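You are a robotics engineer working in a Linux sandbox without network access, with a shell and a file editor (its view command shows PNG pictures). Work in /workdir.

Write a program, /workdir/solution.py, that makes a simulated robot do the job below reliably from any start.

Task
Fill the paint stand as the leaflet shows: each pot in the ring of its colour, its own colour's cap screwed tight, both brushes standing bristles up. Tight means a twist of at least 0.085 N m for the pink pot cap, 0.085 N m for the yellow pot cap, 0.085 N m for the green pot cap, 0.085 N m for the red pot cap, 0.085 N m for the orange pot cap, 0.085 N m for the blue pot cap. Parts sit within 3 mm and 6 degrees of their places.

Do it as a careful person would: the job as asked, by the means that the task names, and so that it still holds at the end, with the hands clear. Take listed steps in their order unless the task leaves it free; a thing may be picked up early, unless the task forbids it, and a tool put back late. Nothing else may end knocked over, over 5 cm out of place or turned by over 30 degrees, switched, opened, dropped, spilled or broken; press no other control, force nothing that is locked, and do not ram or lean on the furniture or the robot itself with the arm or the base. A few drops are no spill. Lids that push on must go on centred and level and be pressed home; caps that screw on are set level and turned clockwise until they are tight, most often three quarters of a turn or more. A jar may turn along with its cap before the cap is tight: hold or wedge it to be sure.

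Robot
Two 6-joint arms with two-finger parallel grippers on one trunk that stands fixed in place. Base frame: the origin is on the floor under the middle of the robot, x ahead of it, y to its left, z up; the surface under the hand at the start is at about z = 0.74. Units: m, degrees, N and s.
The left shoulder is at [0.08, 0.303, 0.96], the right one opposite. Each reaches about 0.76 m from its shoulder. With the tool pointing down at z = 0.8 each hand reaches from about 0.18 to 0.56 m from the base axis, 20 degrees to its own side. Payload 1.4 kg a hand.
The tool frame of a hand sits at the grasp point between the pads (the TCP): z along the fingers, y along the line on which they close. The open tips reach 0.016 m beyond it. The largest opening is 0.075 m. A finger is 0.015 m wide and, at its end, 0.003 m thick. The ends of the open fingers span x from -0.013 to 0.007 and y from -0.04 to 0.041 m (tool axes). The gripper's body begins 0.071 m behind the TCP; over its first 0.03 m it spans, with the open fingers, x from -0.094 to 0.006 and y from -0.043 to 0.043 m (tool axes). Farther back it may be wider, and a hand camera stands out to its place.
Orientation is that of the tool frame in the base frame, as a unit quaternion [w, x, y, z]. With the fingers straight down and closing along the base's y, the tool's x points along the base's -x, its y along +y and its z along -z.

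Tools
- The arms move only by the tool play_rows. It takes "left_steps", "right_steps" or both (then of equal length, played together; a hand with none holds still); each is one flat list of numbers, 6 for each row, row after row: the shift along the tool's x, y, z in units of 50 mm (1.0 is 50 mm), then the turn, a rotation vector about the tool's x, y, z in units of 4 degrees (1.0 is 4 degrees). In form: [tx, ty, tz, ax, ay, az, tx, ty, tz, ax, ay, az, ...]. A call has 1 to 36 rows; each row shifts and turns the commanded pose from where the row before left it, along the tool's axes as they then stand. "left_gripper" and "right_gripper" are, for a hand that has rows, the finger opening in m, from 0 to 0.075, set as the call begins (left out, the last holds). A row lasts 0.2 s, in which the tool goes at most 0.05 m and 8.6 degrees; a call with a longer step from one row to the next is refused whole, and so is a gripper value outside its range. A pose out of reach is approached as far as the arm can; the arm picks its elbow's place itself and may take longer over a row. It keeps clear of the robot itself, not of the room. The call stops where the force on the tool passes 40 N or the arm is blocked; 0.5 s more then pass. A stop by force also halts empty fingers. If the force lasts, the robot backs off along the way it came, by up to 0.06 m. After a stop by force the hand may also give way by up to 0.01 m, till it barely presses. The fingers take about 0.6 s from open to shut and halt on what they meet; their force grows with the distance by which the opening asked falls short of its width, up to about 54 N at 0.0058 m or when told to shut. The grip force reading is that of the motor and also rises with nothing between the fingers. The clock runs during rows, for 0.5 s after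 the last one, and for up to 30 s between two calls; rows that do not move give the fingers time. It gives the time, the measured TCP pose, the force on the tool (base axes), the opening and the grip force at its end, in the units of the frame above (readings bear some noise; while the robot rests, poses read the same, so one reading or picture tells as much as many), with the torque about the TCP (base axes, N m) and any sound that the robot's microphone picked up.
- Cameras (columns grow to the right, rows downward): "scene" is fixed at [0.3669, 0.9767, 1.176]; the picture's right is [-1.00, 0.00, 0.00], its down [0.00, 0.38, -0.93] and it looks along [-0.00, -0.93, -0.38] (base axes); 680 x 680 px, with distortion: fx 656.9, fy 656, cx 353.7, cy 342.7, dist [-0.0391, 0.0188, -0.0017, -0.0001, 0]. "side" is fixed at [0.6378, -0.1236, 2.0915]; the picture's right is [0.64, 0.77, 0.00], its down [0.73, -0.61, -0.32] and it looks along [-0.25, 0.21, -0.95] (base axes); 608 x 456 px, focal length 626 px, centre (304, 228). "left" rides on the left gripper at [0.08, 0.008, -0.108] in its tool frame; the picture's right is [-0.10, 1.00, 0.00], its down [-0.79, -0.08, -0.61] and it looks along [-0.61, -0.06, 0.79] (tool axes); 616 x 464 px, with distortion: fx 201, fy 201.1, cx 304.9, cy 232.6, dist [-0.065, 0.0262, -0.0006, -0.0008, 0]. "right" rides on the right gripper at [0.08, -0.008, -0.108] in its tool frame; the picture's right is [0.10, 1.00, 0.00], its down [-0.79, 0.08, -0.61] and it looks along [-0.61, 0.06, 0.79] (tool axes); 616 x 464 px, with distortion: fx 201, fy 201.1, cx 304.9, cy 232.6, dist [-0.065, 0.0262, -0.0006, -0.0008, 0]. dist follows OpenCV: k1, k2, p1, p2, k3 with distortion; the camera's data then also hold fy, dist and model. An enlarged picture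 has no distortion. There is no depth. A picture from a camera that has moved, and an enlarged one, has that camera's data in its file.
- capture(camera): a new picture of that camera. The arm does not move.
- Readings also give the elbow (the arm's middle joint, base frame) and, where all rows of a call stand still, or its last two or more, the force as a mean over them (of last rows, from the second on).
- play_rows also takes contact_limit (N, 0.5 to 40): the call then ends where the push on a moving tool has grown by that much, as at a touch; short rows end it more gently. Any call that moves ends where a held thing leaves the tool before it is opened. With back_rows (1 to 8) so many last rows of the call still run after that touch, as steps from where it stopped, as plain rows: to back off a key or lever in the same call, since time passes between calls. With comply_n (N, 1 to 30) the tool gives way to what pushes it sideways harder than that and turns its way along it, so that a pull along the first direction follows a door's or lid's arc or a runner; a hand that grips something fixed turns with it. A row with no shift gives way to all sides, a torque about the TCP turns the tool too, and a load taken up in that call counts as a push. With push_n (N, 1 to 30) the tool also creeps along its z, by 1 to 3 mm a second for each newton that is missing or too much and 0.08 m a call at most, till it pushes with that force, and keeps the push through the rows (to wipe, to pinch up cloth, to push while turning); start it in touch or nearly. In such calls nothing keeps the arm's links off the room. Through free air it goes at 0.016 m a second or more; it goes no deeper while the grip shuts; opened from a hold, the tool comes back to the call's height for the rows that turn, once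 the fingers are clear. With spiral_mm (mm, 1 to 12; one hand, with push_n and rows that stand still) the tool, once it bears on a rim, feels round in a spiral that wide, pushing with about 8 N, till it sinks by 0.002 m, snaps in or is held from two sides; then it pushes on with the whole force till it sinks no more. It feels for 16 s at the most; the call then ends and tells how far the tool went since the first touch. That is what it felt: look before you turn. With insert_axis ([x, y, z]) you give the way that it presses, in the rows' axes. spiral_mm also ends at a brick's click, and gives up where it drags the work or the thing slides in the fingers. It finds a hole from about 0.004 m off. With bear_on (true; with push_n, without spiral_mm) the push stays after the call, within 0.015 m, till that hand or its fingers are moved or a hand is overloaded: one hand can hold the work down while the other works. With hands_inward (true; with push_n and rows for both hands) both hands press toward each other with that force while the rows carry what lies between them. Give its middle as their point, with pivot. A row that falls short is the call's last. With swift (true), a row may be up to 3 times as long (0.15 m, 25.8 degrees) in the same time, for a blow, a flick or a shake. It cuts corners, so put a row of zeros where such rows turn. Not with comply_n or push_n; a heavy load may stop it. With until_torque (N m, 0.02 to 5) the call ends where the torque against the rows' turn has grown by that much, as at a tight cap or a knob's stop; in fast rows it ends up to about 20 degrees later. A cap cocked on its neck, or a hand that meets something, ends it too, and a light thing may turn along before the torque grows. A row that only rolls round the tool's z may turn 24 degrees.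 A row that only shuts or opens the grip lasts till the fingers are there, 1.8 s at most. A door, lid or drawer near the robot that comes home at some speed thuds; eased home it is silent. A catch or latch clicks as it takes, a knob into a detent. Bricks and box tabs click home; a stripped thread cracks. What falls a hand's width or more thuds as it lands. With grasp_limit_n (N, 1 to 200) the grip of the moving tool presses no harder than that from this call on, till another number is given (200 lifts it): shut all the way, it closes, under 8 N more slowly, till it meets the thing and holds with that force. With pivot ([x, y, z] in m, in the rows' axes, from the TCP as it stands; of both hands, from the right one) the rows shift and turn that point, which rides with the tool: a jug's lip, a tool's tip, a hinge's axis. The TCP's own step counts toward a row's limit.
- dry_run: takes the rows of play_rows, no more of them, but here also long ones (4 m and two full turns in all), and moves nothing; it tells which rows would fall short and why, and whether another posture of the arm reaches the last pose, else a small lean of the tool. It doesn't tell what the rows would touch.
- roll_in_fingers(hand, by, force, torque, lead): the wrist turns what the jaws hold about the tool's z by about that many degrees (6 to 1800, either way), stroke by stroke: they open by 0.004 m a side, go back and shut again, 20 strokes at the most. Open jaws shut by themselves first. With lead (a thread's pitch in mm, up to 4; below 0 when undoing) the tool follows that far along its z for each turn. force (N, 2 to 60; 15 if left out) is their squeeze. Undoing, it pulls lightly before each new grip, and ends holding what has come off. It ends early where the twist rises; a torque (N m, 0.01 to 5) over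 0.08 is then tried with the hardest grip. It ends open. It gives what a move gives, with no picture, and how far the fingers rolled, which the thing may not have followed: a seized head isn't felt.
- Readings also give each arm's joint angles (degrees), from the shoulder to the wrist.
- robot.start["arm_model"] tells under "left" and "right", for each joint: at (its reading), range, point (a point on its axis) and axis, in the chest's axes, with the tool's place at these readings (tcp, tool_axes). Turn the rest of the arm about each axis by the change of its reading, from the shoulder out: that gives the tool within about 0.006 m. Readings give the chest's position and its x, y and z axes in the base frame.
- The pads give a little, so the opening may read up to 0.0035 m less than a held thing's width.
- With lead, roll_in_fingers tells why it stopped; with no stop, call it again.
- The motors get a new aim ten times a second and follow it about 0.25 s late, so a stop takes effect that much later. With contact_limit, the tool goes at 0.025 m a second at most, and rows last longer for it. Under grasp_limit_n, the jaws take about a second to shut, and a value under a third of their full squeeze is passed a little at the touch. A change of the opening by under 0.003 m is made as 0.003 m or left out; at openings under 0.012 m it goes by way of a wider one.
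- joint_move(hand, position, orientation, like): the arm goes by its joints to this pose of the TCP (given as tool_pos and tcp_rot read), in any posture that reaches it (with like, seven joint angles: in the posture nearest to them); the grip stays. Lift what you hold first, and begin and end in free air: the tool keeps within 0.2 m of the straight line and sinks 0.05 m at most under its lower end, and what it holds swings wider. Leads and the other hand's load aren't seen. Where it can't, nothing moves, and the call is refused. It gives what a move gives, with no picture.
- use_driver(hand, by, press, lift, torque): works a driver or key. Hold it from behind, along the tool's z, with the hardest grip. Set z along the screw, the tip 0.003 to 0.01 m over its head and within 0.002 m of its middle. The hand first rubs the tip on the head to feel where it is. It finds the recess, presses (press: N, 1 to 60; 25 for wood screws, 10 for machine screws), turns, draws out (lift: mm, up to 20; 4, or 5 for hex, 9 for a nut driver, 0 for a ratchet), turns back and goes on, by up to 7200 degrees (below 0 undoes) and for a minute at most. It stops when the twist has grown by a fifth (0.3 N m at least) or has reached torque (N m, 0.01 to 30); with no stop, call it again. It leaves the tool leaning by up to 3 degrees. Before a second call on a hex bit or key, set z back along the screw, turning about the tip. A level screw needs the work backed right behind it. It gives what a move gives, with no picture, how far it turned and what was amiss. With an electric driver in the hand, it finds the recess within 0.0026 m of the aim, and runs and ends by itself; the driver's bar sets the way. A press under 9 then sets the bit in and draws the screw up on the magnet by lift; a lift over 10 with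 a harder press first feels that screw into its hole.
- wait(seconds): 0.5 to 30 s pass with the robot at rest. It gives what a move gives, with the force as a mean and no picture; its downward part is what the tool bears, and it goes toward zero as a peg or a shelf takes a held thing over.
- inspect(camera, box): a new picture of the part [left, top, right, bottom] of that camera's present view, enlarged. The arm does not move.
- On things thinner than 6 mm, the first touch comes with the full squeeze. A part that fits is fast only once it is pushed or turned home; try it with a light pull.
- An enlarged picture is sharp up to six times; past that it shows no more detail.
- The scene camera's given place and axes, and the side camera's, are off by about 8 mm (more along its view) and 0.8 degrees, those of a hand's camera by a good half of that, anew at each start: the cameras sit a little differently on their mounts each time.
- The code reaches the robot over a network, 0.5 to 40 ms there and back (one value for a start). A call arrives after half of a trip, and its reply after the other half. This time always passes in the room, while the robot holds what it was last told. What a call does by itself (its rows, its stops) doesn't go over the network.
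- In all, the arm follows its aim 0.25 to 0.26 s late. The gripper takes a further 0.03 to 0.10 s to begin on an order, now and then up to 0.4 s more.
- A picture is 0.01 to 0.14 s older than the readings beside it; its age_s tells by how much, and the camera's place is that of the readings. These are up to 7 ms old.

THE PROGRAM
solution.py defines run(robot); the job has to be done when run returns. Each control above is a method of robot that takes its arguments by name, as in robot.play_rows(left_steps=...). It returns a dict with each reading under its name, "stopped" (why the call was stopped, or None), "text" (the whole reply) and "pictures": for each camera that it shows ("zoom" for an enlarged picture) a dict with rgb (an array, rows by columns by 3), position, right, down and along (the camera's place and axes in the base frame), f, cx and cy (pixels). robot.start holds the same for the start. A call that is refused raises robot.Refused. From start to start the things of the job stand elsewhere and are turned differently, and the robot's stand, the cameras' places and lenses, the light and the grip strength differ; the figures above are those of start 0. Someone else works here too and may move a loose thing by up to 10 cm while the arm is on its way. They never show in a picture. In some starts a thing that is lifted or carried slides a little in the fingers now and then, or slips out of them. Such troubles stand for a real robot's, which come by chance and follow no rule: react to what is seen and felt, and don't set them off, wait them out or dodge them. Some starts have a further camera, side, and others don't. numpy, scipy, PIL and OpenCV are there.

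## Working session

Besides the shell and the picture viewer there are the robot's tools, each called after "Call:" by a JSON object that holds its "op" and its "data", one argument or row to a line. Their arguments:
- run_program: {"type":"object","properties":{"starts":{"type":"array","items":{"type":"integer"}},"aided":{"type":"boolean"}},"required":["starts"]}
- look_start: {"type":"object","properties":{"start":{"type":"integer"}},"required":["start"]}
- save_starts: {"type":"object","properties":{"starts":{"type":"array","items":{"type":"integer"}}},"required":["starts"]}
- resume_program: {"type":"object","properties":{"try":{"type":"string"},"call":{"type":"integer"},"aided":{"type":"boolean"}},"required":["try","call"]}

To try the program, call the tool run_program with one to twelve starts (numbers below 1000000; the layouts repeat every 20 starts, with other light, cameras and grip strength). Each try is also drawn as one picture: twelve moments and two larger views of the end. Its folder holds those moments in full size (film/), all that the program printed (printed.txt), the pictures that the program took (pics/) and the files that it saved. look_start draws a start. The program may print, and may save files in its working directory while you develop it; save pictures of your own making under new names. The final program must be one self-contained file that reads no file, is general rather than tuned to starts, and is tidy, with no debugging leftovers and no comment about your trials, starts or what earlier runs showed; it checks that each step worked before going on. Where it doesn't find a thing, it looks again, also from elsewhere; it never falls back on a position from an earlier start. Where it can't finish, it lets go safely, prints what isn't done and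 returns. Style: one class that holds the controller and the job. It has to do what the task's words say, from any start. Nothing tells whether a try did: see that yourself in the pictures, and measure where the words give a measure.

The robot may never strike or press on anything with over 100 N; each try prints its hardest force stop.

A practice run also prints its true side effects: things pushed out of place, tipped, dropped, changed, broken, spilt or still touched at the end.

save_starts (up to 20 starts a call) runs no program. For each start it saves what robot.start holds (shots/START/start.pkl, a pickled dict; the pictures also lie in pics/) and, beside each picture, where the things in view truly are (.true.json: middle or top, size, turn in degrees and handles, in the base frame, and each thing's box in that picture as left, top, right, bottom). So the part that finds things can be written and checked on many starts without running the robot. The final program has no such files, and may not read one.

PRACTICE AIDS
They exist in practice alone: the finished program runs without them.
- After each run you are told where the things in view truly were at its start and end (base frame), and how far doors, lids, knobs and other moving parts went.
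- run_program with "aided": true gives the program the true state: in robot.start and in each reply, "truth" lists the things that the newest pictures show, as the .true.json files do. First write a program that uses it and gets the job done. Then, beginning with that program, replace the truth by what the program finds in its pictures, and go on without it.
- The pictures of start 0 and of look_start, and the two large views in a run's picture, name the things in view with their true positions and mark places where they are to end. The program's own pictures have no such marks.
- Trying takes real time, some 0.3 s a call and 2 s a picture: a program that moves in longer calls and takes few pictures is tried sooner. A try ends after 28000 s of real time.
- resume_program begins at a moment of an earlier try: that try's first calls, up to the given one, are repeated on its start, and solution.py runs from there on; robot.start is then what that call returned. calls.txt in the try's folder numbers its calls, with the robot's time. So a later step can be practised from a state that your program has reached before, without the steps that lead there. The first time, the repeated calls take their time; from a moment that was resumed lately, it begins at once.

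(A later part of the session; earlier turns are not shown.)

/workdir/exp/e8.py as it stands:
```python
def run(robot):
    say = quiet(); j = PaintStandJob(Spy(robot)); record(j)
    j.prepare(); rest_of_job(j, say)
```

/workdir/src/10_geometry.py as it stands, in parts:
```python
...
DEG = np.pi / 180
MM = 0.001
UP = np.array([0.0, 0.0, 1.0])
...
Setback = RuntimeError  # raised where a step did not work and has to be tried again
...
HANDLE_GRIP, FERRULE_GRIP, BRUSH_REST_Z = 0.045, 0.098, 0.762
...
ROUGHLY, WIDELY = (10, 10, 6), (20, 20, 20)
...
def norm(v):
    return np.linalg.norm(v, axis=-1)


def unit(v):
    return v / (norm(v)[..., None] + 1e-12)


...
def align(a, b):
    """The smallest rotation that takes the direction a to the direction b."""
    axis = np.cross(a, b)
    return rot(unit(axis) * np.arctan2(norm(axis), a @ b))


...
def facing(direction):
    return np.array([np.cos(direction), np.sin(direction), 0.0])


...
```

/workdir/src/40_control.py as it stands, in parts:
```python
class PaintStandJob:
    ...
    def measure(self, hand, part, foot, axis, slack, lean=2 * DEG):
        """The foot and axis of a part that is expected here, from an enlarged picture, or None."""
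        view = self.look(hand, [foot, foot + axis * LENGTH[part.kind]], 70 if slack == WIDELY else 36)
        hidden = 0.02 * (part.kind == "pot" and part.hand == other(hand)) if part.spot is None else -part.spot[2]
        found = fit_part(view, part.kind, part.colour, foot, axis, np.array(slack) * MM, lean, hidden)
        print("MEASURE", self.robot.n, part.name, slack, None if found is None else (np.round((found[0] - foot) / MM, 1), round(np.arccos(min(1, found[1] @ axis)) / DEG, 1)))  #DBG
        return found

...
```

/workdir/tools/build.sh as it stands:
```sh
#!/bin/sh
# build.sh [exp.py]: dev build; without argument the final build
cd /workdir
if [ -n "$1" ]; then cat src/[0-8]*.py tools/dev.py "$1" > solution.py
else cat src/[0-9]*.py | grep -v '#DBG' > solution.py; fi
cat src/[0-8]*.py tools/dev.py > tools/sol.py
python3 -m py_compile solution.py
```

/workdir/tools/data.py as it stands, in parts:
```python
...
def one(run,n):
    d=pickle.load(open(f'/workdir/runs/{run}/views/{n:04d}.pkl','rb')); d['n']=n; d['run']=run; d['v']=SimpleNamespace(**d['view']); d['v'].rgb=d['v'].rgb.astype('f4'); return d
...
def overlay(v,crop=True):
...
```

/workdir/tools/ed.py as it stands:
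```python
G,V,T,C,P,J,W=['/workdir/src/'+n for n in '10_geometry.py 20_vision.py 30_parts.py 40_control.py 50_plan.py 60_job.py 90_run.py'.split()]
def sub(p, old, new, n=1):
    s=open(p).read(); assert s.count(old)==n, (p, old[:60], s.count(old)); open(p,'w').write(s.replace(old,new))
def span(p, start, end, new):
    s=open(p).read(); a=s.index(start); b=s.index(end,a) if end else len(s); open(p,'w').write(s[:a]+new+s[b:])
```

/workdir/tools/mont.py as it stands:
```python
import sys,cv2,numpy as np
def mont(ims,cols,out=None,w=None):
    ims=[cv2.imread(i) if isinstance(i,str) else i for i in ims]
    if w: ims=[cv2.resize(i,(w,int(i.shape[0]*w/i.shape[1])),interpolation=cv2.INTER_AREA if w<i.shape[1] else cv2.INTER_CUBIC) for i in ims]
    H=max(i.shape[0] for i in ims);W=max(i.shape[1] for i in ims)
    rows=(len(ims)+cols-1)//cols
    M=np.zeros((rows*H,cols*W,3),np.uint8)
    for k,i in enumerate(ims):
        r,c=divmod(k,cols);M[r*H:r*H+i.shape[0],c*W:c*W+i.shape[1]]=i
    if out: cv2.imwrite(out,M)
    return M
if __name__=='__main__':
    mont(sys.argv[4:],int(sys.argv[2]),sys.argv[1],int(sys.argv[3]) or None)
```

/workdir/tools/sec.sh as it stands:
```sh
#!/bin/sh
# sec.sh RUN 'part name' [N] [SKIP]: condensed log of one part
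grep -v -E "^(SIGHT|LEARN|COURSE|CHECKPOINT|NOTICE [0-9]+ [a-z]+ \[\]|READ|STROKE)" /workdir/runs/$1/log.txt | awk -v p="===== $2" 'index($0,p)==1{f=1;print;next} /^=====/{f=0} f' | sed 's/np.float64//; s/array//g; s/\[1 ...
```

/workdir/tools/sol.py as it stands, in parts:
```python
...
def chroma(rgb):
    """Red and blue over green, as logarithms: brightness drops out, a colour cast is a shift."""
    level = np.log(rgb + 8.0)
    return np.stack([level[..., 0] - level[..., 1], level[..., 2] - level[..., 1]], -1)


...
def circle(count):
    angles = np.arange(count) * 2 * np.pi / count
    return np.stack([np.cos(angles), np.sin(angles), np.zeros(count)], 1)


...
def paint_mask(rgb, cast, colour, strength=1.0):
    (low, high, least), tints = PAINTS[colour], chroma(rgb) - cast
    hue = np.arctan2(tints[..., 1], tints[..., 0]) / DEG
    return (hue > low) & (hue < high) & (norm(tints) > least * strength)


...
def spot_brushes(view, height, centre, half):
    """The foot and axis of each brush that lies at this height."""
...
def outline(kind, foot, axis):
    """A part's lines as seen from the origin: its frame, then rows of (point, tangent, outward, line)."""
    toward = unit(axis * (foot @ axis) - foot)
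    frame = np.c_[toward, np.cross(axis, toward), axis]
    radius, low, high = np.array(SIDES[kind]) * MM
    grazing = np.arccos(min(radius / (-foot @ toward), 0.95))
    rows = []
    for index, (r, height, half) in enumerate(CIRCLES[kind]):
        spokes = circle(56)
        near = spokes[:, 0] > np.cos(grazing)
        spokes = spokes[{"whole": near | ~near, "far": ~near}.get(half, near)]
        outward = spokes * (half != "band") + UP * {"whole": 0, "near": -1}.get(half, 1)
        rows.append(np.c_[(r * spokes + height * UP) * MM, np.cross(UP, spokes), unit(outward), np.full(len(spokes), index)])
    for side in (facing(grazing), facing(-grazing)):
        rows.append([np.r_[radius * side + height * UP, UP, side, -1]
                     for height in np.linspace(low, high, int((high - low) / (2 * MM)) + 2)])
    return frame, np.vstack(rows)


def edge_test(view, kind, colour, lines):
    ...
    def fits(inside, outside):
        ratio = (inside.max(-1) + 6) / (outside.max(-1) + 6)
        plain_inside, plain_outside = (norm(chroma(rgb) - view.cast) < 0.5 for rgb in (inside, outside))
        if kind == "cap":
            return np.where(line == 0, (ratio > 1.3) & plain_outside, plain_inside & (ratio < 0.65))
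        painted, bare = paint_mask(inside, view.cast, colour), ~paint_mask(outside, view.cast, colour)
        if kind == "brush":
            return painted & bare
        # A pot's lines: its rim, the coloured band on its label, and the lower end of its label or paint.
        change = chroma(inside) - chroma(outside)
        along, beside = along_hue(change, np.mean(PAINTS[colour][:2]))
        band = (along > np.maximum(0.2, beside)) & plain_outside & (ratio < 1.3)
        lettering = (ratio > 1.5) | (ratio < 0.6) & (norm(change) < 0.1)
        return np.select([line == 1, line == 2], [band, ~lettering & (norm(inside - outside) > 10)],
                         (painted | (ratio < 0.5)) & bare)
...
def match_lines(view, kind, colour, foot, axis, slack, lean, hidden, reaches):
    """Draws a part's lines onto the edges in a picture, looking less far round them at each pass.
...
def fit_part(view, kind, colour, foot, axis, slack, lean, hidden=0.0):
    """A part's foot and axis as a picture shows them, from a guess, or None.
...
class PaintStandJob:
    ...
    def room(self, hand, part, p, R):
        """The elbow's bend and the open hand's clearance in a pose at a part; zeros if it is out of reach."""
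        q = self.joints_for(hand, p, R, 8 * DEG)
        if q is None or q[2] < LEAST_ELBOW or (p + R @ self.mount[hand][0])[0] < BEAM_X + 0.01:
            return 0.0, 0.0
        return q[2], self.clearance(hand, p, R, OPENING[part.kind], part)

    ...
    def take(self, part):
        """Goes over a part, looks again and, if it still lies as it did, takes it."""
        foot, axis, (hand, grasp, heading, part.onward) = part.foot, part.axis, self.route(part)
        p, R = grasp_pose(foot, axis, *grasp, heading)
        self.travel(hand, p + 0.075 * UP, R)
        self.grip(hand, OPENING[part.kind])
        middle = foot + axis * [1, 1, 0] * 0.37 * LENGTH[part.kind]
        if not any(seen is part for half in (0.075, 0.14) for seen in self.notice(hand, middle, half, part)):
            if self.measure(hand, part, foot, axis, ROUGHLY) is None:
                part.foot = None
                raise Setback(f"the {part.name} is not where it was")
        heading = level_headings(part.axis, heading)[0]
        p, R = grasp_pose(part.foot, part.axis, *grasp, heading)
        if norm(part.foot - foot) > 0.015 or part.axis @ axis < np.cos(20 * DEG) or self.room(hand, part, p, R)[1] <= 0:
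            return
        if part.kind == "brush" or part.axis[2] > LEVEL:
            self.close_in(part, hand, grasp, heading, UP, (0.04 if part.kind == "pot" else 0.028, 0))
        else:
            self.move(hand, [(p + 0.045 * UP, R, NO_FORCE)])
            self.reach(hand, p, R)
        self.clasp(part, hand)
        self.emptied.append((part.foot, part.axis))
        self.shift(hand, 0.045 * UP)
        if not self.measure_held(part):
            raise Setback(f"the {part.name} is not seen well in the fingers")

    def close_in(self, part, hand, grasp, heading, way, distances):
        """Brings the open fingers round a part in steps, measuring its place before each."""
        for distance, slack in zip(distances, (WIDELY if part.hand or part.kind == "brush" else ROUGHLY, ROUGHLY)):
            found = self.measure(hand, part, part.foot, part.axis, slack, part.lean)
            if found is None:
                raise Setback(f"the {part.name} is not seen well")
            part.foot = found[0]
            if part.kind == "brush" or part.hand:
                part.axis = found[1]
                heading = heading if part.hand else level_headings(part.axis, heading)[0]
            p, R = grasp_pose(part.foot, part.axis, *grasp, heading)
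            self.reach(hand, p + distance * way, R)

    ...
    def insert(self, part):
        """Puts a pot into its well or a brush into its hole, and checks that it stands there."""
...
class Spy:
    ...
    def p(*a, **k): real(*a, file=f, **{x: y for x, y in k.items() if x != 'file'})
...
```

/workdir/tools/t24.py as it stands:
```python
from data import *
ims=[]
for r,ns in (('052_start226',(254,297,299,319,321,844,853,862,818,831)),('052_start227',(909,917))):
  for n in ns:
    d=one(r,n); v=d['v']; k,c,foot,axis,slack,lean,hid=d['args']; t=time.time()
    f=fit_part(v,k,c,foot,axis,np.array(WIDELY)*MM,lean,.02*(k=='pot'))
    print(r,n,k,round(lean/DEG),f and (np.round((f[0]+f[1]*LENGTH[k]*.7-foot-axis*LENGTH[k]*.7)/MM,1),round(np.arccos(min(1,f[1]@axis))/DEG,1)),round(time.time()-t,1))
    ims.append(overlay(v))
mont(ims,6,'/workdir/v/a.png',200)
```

View /workdir/v/a.png

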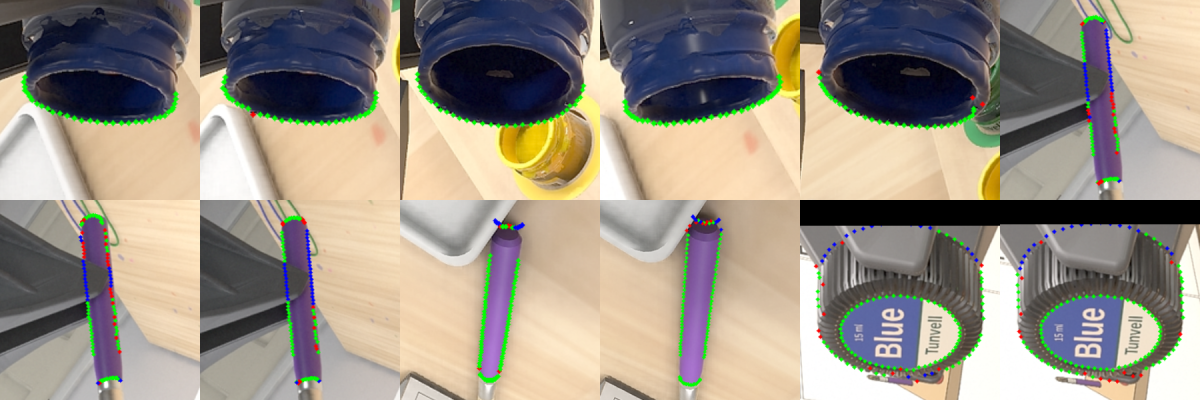

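```bash
cd /workdir/tools && python3 - <<'E'
from ed import *
sub(J,'''        for distance, slack in zip(distances, (WIDELY if part.hand or part.kind == "brush" else ROUGHLY, ROUGHLY)):
            found = self.measure(hand, part, part.foot, part.axis, slack, part.lean)
''','''        for distance, slack in zip(distances, (WIDELY if part.hand else ROUGHLY, ROUGHLY)):
            found = self.measure(hand, part, part.foot, part.axis, slack, (4 if part.hand else 2) * DEG)
''')
sub(J,'''        if norm(part.foot - foot) > 0.015 or part.axis @ axis < np.cos(20 * DEG) or self.room(hand, part, p, R)[1] <= 0:
            return
''','''        if norm(part.foot - foot) > 0.015 or part.axis @ axis < np.cos(20 * DEG):
            return
        if self.room(hand, part, p, R)[1] <= 0:
            raise Setback(f"there is no room to take the {part.name} from this side")
''')
E
sed -i 's/lean,.02/4*DEG,.02/' t24.py; cd .. && tools/build.sh exp/e8.py && cd tools && python3 t24.py; cat t20.py | head -40; cat ../exp/r2.py
```

```text
052_start226 254 pot 12 (array([ 2.6, -0.6,  5.9]), np.float64(0.5)) 0.5
052_start226 297 pot 12 (array([1.3, 1.3, 8. ]), np.float64(1.1)) 0.4
052_start226 299 pot 12 (array([11. ,  2. , -0.2]), np.float64(4.9)) 0.6
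052_start226 319 pot 12 (array([ 4.8, -0. , -0.5]), np.float64(2.6)) 0.6
052_start226 321 pot 12 (array([11.1,  9.3,  5.6]), np.float64(4.9)) 0.5
052_start226 844 brush 12 (array([17.1, -7.4,  3.8]), np.float64(2.6)) 1.1
052_start226 853 brush 12 (array([ 16.8, -12.8,  -2.6]), np.float64(6.6)) 1.0
052_start226 862 brush 12 (array([ 20.1, -29.8, -14. ]), np.float64(2.1)) 1.1
052_start226 818 brush 12 (array([ 10.3,   7.6, -28.4]), np.float64(8.7)) 0.7
052_start226 831 brush 12 (array([ 10.3,   6.2, -14.7]), np.float64(6.8)) 0.7
052_start227 909 cap 12 (array([-10.3, -13.4,  20.4]), np.float64(3.5)) 1.9
052_start227 917 cap 12 (array([-12.2, -11.8,  20.3]), np.float64(3.2)) 1.9
from offplan import *
import sol,time
sol.print=lambda *a,**k: None
rng=np.random.default_rng(int(sys.argv[1]))
for s in map(int,sys.argv[2:]):
    j,T=job(s); c=T['paint stand']; j.state[36:]=[*c['centre'][:2],c['yaw']*DEG]; j.stand_found=True; j.robot.truth=T
    for case in ('side','side','well','inv','cap','cap','brush','brush'):
        for p in j.parts: p.foot,p.axis=true_part(j,p); p.hand=None; p.spot=None; p.done=False
        k={'cap':6+rng.integers(6),'brush':12+rng.integers(2)}.get(case,rng.integers(6)); p=j.parts[k]
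        for q in j.parts[:k]: q.spot=q.home.copy(); q.foot=j.on_stand(q.spot); q.axis=UP; q.done=True
        az=rng.uniform(-np.pi,np.pi)
        while True:
            m=p.foot+(j.on_stand(p.home)-p.foot)*rng.uniform(0,1)+rng.normal(size=3)*.04
            if case=='well' or (not j.over_stand(m,.025+.04*(case=='brush')) and all(q is p or norm((q.foot-m)[:2])>.045 for q in j.parts)): break
        if case=='well': p.axis=rot_z(az)@rot_y(48*DEG)@UP; m=j.on_stand(p.home,.01)+.009*facing(az)
        elif case in('side','brush'): p.axis=facing(az); m[2]=.743+RADIUS[p.kind]
        else: p.axis=-UP; m[2]=.743+LENGTH[p.kind]/2
        p.foot=m-p.axis*LENGTH[p.kind]/2; t=f'{s} {case} {np.round(m[:2],2)} az {round(az/DEG)}:'; t0=time.time()
        try:
            hand,grasp,hd,on=j.route(p); t+=f' {hand[0]}{round(grasp[1]/DEG)} h{grasp[0]:.3f} hd{round(hd/DEG)}'
            P,R=grasp_pose(p.foot,p.axis,*grasp,hd); p.hand,p.held_foot,p.held_axis=hand,(p.foot-P)@R,p.axis@R
            for st,w in on:
                if st!='pass': t+=' corner'; continue
                out=[]; sol.print=lambda *a,**k: out.append(a)
                f,ax,hs=j.meeting(p,w); t+=f' >{round(w[1]/DEG)} cost {out[-1][1]} up {ax[2]:.1f}'
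                P,R=grasp_pose(f,ax,*w,hs[1]); p.hand,p.held_foot,p.held_axis=other(p.hand),(f-P)@R,ax@R
        except RuntimeError as e: t+=' FAIL '+str(e)[:30]+str(out[-1][1] if 'passed' in str(e) else '')
        real(t,f'{time.time()-t0:.0f}s',flush=True)
def run(robot):
    say = quiet(); j = restore(robot, CK); record(j); j.troubles = []; j.patience = 5
    part = j.parts[K]; j.tag = part.name
    for p in j.parts: p.onward = []
    try:
        j.complete(part); tell(j, part)
    except KeyboardInterrupt: pass
    say('DONE', part.done, j.robot.n, [(n, t.replace('the ', '')) for n, t in j.troubles])
```

```bash
cd /workdir/tools && cat > t25.py <<'E'
from data import *
ims=[]
r='052_start226'
for n in (844,853,862,864):
    d=one(r,n); v=d['v']; k,c,foot,axis,slack,lean,hid=d['args']
    reaches=np.array([10, 6, 3, 1.5, 0.8]) * MM; out=[]
    for sh in np.vstack([0*UP,0.7 * circle(6), 1.4 * circle(12)]) * .02 @ align(UP, unit(foot - v.p)).T:
        cnt,f,a=match_lines(v,k,c,foot+sh,axis,np.array(WIDELY)*MM,4*DEG,0,reaches)
        g=v.dbgs[-1]; out.append((int(g[5].sum()),int(cnt),tuple(np.round((f+a*.098-foot-axis*.098)@v.R/MM).astype(int).tolist()),round(np.arccos(min(1,a@axis))/DEG)))
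    print(n,len(g[0]),sorted(out)[::-1][:5])
    im=overlay(v,False); ims.append(im)
mont(ims,2,'/workdir/v/a.png',520)
E
python3 t25.py
```

```text
844 126 [(67, 0, (0, -2, 21), 6), (67, 0, (-14, -2, -2), 0), (66, 0, (0, -2, 21), 6), (61, 0, (14, 2, 2), 0), (61, 0, (1, 1, 12), 4)]
853 126 [(64, 0, (14, 2, 2), 0), (64, 0, (1, 1, 7), 3), (64, 0, (1, -1, 13), 4), (64, 0, (-14, -2, -2), 0), (61, 0, (28, 4, 4), 0)]
862 126 [(62, 0, (27, 4, 4), 0), (62, 0, (21, 15, 12), 0), (62, 0, (9, -9, -6), 0), (62, 0, (0, -1, 8), 3), (61, 0, (0, -6, 22), 7)]
864 126 [(70, 70, (-1, -1, -3), 2), (70, 0, (26, 8, 8), 0), (70, 0, (17, 18, 13), 0), (70, 0, (11, -7, -4), 0), (62, 62, (-2, -1, 1), 2)]
```

View /workdir/v/a.png

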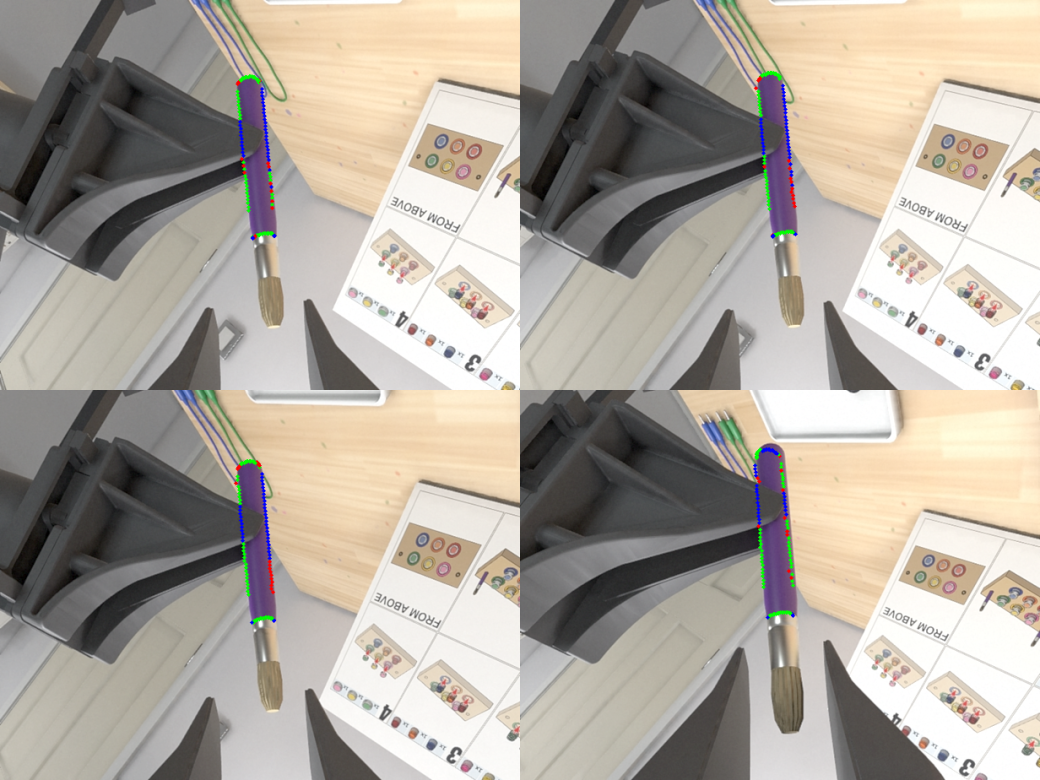

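```bash
cd /workdir/tools && cat > t26.py <<'E'
from data import *
r='052_start226'
for n,ys in ((853,(120,260)),(864,(100,230))):
  d=one(r,n); v=d['v']
  for y in ys:
    row=v.rgb[y]; m=paint_mask(row,v.cast,'purple'); xs=np.nonzero(m[250:350])[0]+250
    c=chroma(row)-v.cast
    print(n,y,'purple',xs.min(),xs.max(),'cast',v.cast.round(2))
    print('  '.join(f'{int(row[x].max())}/{np.arctan2(c[x,1],c[x,0])/DEG:.0f}/{norm(c[x]):.2f}' for x in range(xs.max()-5,xs.max()+10)))
E
python3 t26.py
```

```text
853 120 purple 284 308 cast [-0.03  0.08]
90/47/0.75  90/46/0.72  90/45/0.71  91/43/0.67  90/41/0.66  88/39/0.65  90/36/0.61  95/33/0.55  99/28/0.53  110/15/0.39  132/-26/0.23  111/-81/0.31  84/-102/0.67  90/-104/0.76  101/-100/0.64
853 260 purple 296 324 cast [-0.03  0.08]
86/44/0.69  85/42/0.66  86/42/0.63  88/42/0.63  89/40/0.62  90/39/0.58  92/37/0.56  94/32/0.47  111/20/0.31  150/-7/0.16  174/-43/0.11  170/-57/0.11  167/-58/0.10  167/-53/0.10  166/-62/0.11
864 100 purple 266 309 cast [-0.03  0.08]
87/48/0.70  87/46/0.69  87/44/0.67  87/43/0.61  89/40/0.59  89/38/0.56  92/36/0.53  97/32/0.50  104/27/0.47  111/20/0.42  124/3/0.37  162/-27/0.34  219/-49/0.34  230/-56/0.40  229/-59/0.42
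864 230 purple 288 321 cast [-0.03  0.08]
87/46/0.68  86/44/0.68  86/43/0.67  87/43/0.63  89/40/0.62  89/38/0.62  91/36/0.58  96/35/0.54  98/32/0.49  106/20/0.40  134/-7/0.30  191/-40/0.27  217/-54/0.31  216/-59/0.35  219/-60/0.35
```

```bash
cd /workdir/tools && cp sol.py /tmp/sol_old.py && python3 - <<'E'
from ed import *
sub(T,'''            return painted & bare
        # A pot''','''            # Toward its edges the glossy handle mirrors the wood and looks redder.
            return (painted | paint_mask(inside, view.cast, "pink") & (ratio < 0.8)) & bare
        # A pot''')
E
cd .. && tools/build.sh exp/e8.py && cd tools && python3 t25.py && cat > t27.py <<'E'
from data import *
sys.path.insert(0,'/tmp'); import sol_old as O
rows=[]
for r in sorted(glob.glob('/workdir/runs/04[1-3]*')+glob.glob('/workdir/runs/052*')):
    r=r.split('/')[-1]
    if not os.path.exists(f'/workdir/runs/{r}/log.txt'): continue
    for l in open(f'/workdir/runs/{r}/log.txt'):
        if l.startswith('MEASURE') and 'brush' in l:
            d=one(r,int(l.split()[1])); v=d['v']; a=d['args']
            if a is None: continue
            f0=O.fit_part(v,*a); c0=max([g[5].sum() for g in getattr(v,'dbgs',[])],default=0); v.dbgs=[]
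            f1=fit_part(v,*a); c1=max([g[5].sum() for g in v.dbgs],default=0)
            dd=norm(f0[0]+f0[1]*.05-f1[0]-f1[1]*.05)/MM if f0 and f1 else -1
            rows.append((c0,c1,dd))
            if dd<0 or dd>1.5: print(r,d['n'],c0,c1,round(dd,1),bool(f0),bool(f1))
rows=np.array(rows); print(len(rows),rows.mean(0),np.percentile(rows[:,0],[0,5,25]),np.percentile(rows[:,1],[0,5,25]))
E
python3 t27.py
```

```text
844 126 [(97, 97, (1, 1, 10), 3), (95, 95, (1, 1, 10), 3), (94, 94, (1, 1, 10), 3), (94, 0, (-14, -2, -2), 0), (60, 60, (2, 11, 6), 2)]
853 126 [(99, 99, (1, 0, 9), 3), (98, 98, (1, 0, 9), 3), (98, 98, (1, 0, 9), 3), (98, 0, (14, 2, 2), 0), (98, 0, (-14, -2, -2), 0)]
862 126 [(91, 91, (0, -2, 10), 3), (91, 0, (14, 2, 2), 0), (90, 90, (0, -2, 10), 3), (90, 0, (-14, -2, -2), 0), (76, 76, (0, -1, 8), 2)]
864 126 [(94, 94, (0, 4, -22), 7), (94, 94, (0, 4, -22), 7), (94, 0, (13, 4, 4), 0), (94, 0, (-13, -4, -4), 0), (72, 72, (1, 9, -21), 2)]
041_start10 850 82 67 3.1 True True
043_start102 609 79 64 4.9 True True
043_start102 650 86 73 4.6 True True
043_start104 705 97 91 3.3 True True
043_start105 933 68 72 2.2 True True
052_start221 668 70 63 6.3 True True
052_start221 681 106 106 1.6 True True
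052_start226 820 87 93 2.3 True True
052_start226 831 70 92 5.8 True True
052_start226 840 51 54 1.9 True True
052_start226 844 69 96 -1 False True
052_start226 853 69 97 -1 False True
052_start226 862 69 91 14.1 True True
052_start226 864 63 94 18.3 True True
052_start226 900 87 89 2.1 True True
052_start226 932 41 45 -1 False False
052_start226 936 55 75 2.4 True True
052_start227 1208 62 66 1.6 True True
052_start227 1210 49 48 6.4 True True
052_start227 1214 58 57 -1 False False
052_start227 1217 39 34 -1 False False
052_start227 1231 32 33 -1 False False
052_start227 1245 32 36 -1 False False
052_start227 1249 79 82 1.6 True True
052_start227 1259 35 34 -1 False False
052_start227 1263 71 85 4.5 True True
052_start227 1273 32 36 -1 False False
052_start227 1277 74 87 3.9 True True
052_start227 1288 32 32 -1 False False
185 [83.1243 84.973   0.5632] [32. 49. 70.] [32.  48.4 72. ]
```

```bash
cd /workdir/tools && cat > t28.py <<'E'
from data import *
ims=[]
for a in sys.argv[1:]:
    r,n=a.split(':'); d=one(r,int(n)); v=d['v']; f=fit_part(v,*d['args']); im=overlay(v,not os.environ.get('FULL')); cv2.putText(im,n+(' ok' if f else ' FAIL'),(5,20),0,.6,(255,0,0),2); ims.append(im)
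mont(ims,4,'/workdir/v/a.png',300)
E
python3 t28.py 041_start10:850 043_start102:609 043_start102:650 052_start221:668 052_start227:1210 052_start227:1214 052_start227:1231 052_start226:932; ./sec.sh 052_start227 'purple brush' 40 14
```

```text
NOTICE 1175 right ['green cap']
NOTICE 1179 right ['green cap', 'purple brush']
NOTICE 1180 right ['green cap']
NOTICE 1181 right ['purple brush']
NOTICE 1191 right ['green cap', 'pink cap']
NOTICE 1199 right ['purple brush']
ROUTE purple brush 12.4 left 0.045 -75 53 [('pass', ([0.098, 0.785]))]
NOTICE 1205 left ['pink pot']
NOTICE 1206 left ['pink pot', 'green pot']
MEASURE 1207 purple brush (([ 3.9, -4.6, -18.9]), (1.3))
MEASURE 1208 purple brush (([ 5. , -1. , -10.3]), (14.4))
AT 1209 [-0.5 0.6 -0.4]
MEASURE 1210 purple brush (([ 3.7, 4.8, -5.7]), (2.7))
AT 1211 [-2.5 0.8 -6.2]
CLASP 1212 purple brush 0.0129
MEASURE 1214 purple brush (5, 5, 5) None
Setback: the purple brush is not seen well in the fingers
MEET 0.11 (([0.437 , 0.0511, 0.9618]), ([-0.7156, -0.2818, 0.6392]), ([1.2831, 1.7873]))
MEASURE 1217 purple brush (5, 5, 5) None
MEASURE 1221 purple brush (([-8.2, 2.2, -7. ]), (15.5))
AT 1222 [0.6 1.6 1.1]
MEASURE 1223 purple brush (([-2.5, -9. , 4.3]), (8.4))
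AT 1224 [0.2 1.8 0.5]
CLASP 1225 purple brush 0.0
Setback: the fingers did not shut on the purple brush
MEET 0.11 (([0.437 , 0.0511, 0.9618]), ([-0.7156, -0.2818, 0.6392]), ([1.2831, 1.7873]))
MEASURE 1231 purple brush (5, 5, 5) None
MEASURE 1235 purple brush (([-7.1, 2.6, -6.5]), (16.9))
AT 1236 [0.6 1.9 1.9]
MEASURE 1237 purple brush (([-2.4, -7.9, 4.8]), (6.5))
AT 1238 [0.5 1.6 0.8]
CLASP 1239 purple brush 0.0003
Setback: the fingers did not shut on the purple brush
Setback: there is no free place for the purple brush
MEET 0.11 (([0.437 , 0.0511, 0.9618]), ([-0.7156, -0.2818, 0.6392]), ([1.2831, 1.7873]))
MEASURE 1245 purple brush (5, 5, 5) None
MEASURE 1249 purple brush (([-7.8, 1.9, -6.7]), (14.9))
AT 1250 [-0.1 1.7 1. ]
MEASURE 1251 purple brush (([-2.5, -8.7, 4.1]), (9.0))
AT 1252 [-0.3 1.1 0.6]
```

View /workdir/v/a.png

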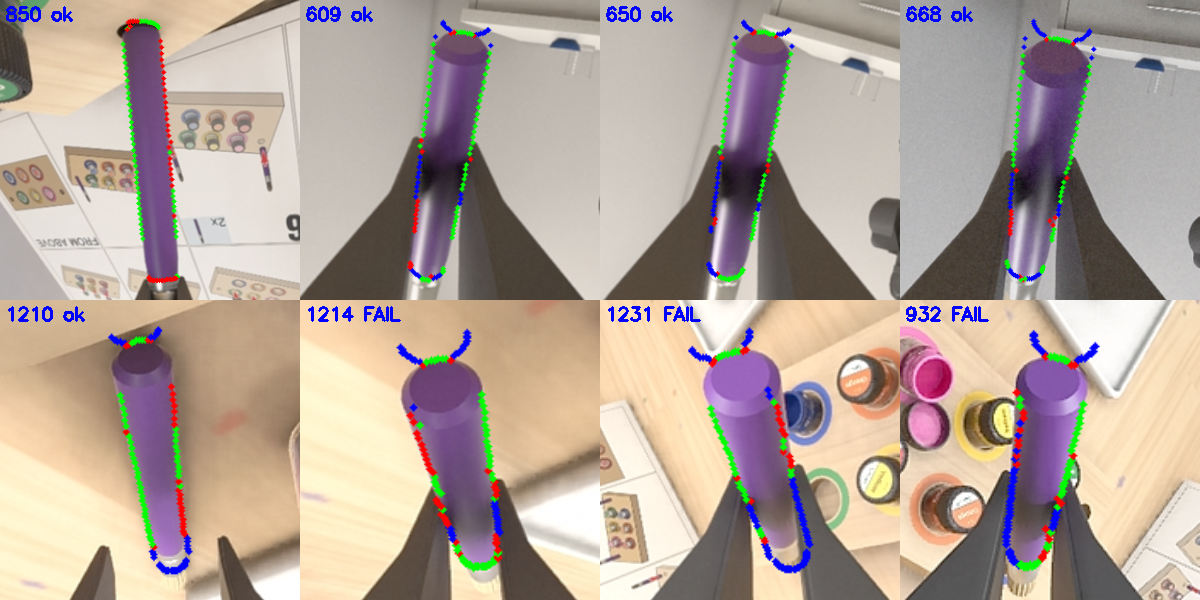

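```bash
cd /workdir/tools && python3 - <<'E'
from ed import *
sub(T,'''        near = spokes[:, 0] > np.cos(grazing)
''','''        near = (spokes[:, 0] > np.cos(grazing)) ^ (height == 0 and foot @ axis > 0)
''')
sub(T,'''    """A part's lines as seen from the origin: its frame, then rows of (point, tangent, outward, line)."""
''','''    """A part's lines as seen from the origin: its frame, then rows of (point, tangent, outward, line).
    Seen from below, the far half of its foot stands out instead of the near one."""
''')
E
cd .. && tools/build.sh exp/e8.py && cd tools && python3 t27.py; python3 t28.py 041_start10:850 043_start102:609 043_start102:650 052_start221:668 052_start227:1210 052_start227:1214 052_start227:1231 052_start226:932
```

```text
041_start10 822 102 92 2.4 True True
041_start10 824 83 105 3.0 True True
041_start10 828 78 97 3.4 True True
041_start10 830 80 59 2.2 True True
041_start10 850 82 67 3.1 True True
041_start10 870 91 82 1.7 True True
041_start10 874 93 81 2.1 True True
041_start10 876 86 75 2.4 True True
043_start102 601 102 91 3.5 True True
043_start102 603 82 102 3.7 True True
043_start102 607 71 95 4.8 True True
043_start102 642 89 80 3.8 True True
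043_start102 644 74 93 3.7 True True
043_start102 648 76 99 4.7 True True
043_start104 656 89 88 1.6 True True
043_start104 660 89 80 1.7 True True
043_start104 680 56 59 2.0 True True
043_start104 691 50 44 2.3 True True
043_start104 705 97 91 3.3 True True
043_start105 856 103 93 3.1 True True
043_start105 858 78 109 4.5 True True
043_start105 862 77 96 5.0 True True
043_start105 903 91 105 5.1 True True
043_start105 905 74 110 5.1 True True
043_start105 911 50 84 4.0 True True
043_start105 913 74 83 3.3 True True
043_start105 933 68 72 2.2 True True
052_start221 638 83 106 5.7 True True
052_start221 642 70 87 6.7 True True
052_start221 659 80 96 2.2 True True
052_start221 661 80 110 7.8 True True
052_start221 665 71 95 6.5 True True
052_start221 681 106 106 1.6 True True
052_start221 701 81 106 3.4 True True
052_start221 703 79 98 6.9 True True
052_start221 707 74 90 6.8 True True
052_start226 796 88 106 5.8 True True
052_start226 800 67 94 6.4 True True
052_start226 820 87 93 2.3 True True
052_start226 831 70 119 7.8 True True
052_start226 833 82 100 5.5 True True
052_start226 837 66 78 5.7 True True
052_start226 840 51 68 4.2 True True
052_start226 844 69 96 -1 False True
052_start226 849 49 73 2.4 True True
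052_start226 853 69 97 -1 False True
052_start226 862 69 91 14.1 True True
052_start226 864 63 94 18.3 True True
052_start226 900 87 89 2.1 True True
052_start226 932 41 45 -1 False False
052_start226 936 55 75 2.4 True True
052_start226 953 96 91 5.1 True True
052_start226 955 72 108 6.5 True True
052_start226 959 72 92 6.4 True True
052_start227 1161 96 87 3.7 True True
052_start227 1163 82 101 4.4 True True
052_start227 1167 75 93 5.4 True True
052_start227 1208 62 66 1.6 True True
052_start227 1210 49 48 6.4 True True
052_start227 1214 58 57 -1 False False
052_start227 1217 39 34 -1 False False
052_start227 1231 32 33 -1 False False
052_start227 1245 32 36 -1 False False
052_start227 1249 79 82 1.6 True True
052_start227 1259 35 34 -1 False False
052_start227 1263 71 85 4.5 True True
052_start227 1273 32 36 -1 False False
052_start227 1277 74 87 3.9 True True
052_start227 1288 32 32 -1 False False
052_start227 1302 100 89 3.7 True True
052_start227 1304 81 103 5.4 True True
052_start227 1308 67 87 6.5 True True
185 [83.1243 88.8486  1.6161] [32. 49. 70.] [32. 48. 79.]
```

View /workdir/v/a.png

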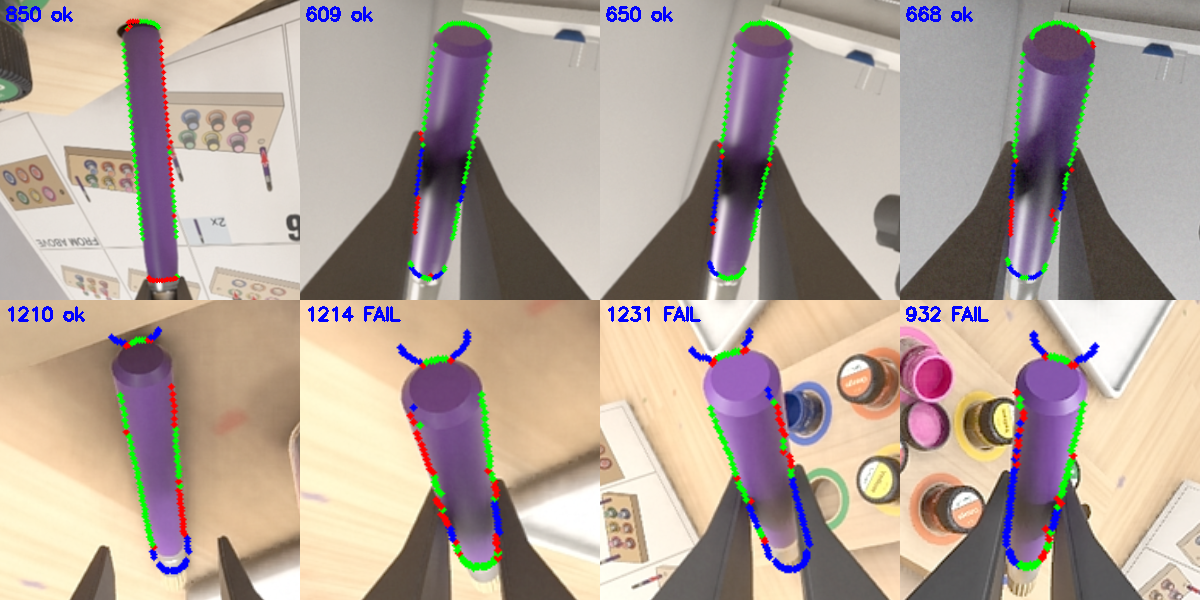

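```bash
cd /workdir/tools && python3 t28.py 043_start102:601 043_start102:603 041_start10:830 041_start10:876 052_start227:1207 052_start227:1208 052_start226:927 052_start226:929; ./sec.sh 052_start226 'purple brush' 22 70
```

```text
NOTICE 911 right ['purple brush']
MEASURE 912 purple brush (([ 11.3, 6.7, -16.7]), (4.4))
AT 913 [-0.3 1.2 -1.9]
MEASURE 914 purple brush (([ 1.3, 1.7, -0.4]), (6.2))
AT 915 [-3.9 1. -8.7]
Setback: something is in the way of the right hand
ROUTE purple brush 11.3 right 0.045 -71 29 [('pass', ([0.098, 0.785]))]
MEASURE 922 purple brush (([-3.2, -1.1, 1.5]), (0.2))
MEASURE 923 purple brush (([-3.1, -1. , 1.5]), (0.2))
AT 924 [ 0.5 0.8 -0.2]
MEASURE 925 purple brush (([ 2.2, 1.9, -1. ]), (0.4))
AT 926 [-1.9 -0.6 -8.6]
CLASP 927 purple brush 0.0129
MEASURE 929 purple brush (5, 5, 5) (([-8.3, -4.7, 3.8]), (4.5))
MEET 0.1 (([0.4243, 0.0211, 0.9562]), ([-0.7223, 0.0248, 0.6911]), ([-1.0815, -1.6138]))
MEASURE 932 purple brush (5, 5, 5) None
MEASURE 936 purple brush (([ 8. , 3.6, -5.6]), (8.6))
AT 937 [ 0.4 -1.9 1.5]
MEASURE 938 purple brush (([-0.9, 7.5, 2.1]), (4.1))
AT 939 [ 1.2 -2.5 1.3]
CLASP 940 purple brush 0.0
Setback: the fingers did not shut on the purple brushTraceback (most recent call last):
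  File "/workdir/tools/t28.py", line 4, in <module>
    r,n=a.split(':'); d=one(r,int(n)); v=d['v']; f=fit_part(v,*d['args']); im=overlay(v,not os.environ.get('FULL')); cv2.putText(im,n+(' ok' if f else ' FAIL'),(5,20),0,.6,(255,0,0),2); ims.append(im)
                        ~~~^^^^^^^^^^
  File "/workdir/tools/data.py", line 10, in one
    d=pickle.load(open(f'/workdir/runs/{run}/views/{n:04d}.pkl','rb')); d['n']=n; d['run']=run; d['v']=SimpleNamespace(**d['view']); d['v'].rgb=d['v'].rgb.astype('f4'); return d
                  ~~~~^^^^^^^^^^^^^^^^^^^^^^^^^^^^^^^^^^^^^^^^^^^^^^^
FileNotFoundError: [Errno 2] No such file or directory: '/workdir/runs/052_start226/views/0927.pkl'
```

View /workdir/v/a.png

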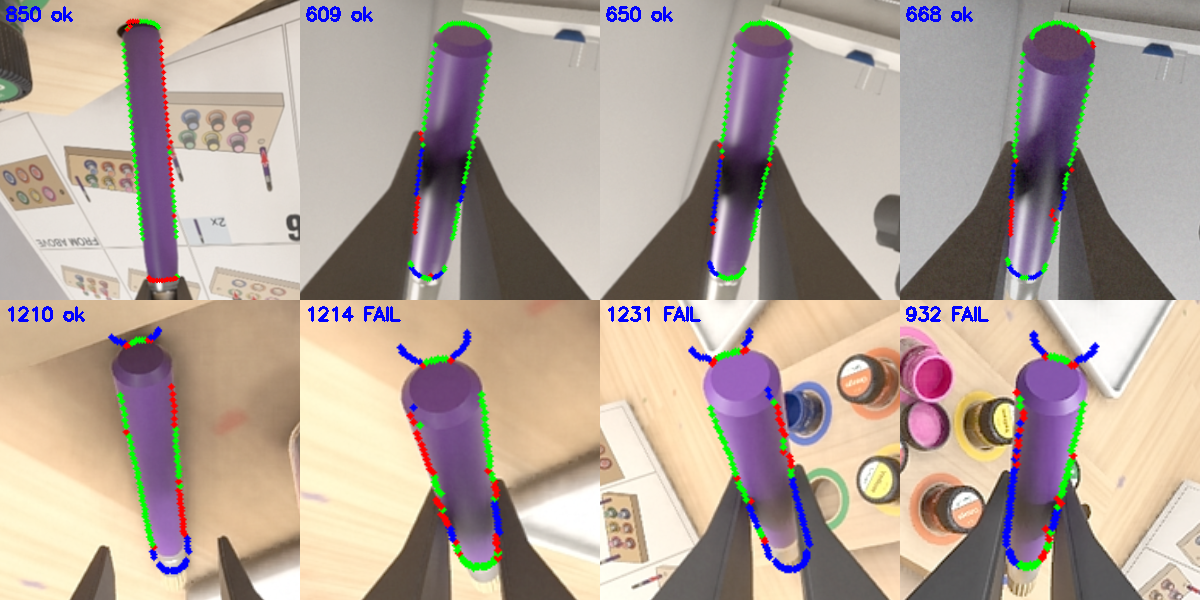

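```bash
cd /workdir/tools && cat > t29.py <<'E'
from data import *
reaches=np.array([10, 6, 3, 1.5, 0.8]) * MM
def count(v,f,a):
    return max(match_lines(v,'brush','purple',f,a,np.array([10,10,10])*MM,2*DEG,0,reaches[k:])[0] for k in (1,0))
for r in ['052_start226','052_start227','052_start221','045_start121','045_start126','043_start105']:
    if not os.path.exists(f'/workdir/runs/{r}/log.txt'): continue
    out=[]
    for l in open(f'/workdir/runs/{r}/log.txt'):
        if l.startswith('NOTICE') and 'brush' in l:
            n=int(l.split()[1]); d=one(r,n); v=d['v']
            ray=v.R[:,2]; pix=(np.array([308,232])-v.centre)/v.f; ray=v.R@np.r_[pix,1]; c=v.p+ray*(.762-v.p[2])/ray[2]
            for f,a in spot_brushes(v,BRUSH_REST_Z,c,.17):
                T=[d['truth'][k] for k in ('brush0','brush1') if k in d['truth']]; b=min(T,key=lambda b:norm(b['centre']-f-a*.068))
                ok=a@facing((b['yaw']+90)*DEG)
                if b['centre'][2]<.757 or r=='043_start105': out.append(f"{n}:{ok:+.0f} {count(v,f,a)}/{count(v,f+.088*a,-a)}")
    print(r,' | '.join(out))
E
python3 t29.py
```

```text
052_start226 813:-1 75/81 | 817:-1 0/124 | 826:+1 125/0 | 879:-1 66/124 | 883:-1 106/122 | 893:-1 67/127 | 897:-1 104/124 | 907:-1 0/127 | 911:-1 110/124
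052_start227 1199:-1 106/123
052_start221 654:-1 126/71 | 658:-1 99/62
045_start121 
045_start126 
043_start105 58:+1 106/91 | 58:+1 101/96 | 234:+1 97/90 | 234:+1 102/88 | 707:+1 91/88 | 855:+1 95/94 | 855:+1 87/86 | 891:+1 96/92
```

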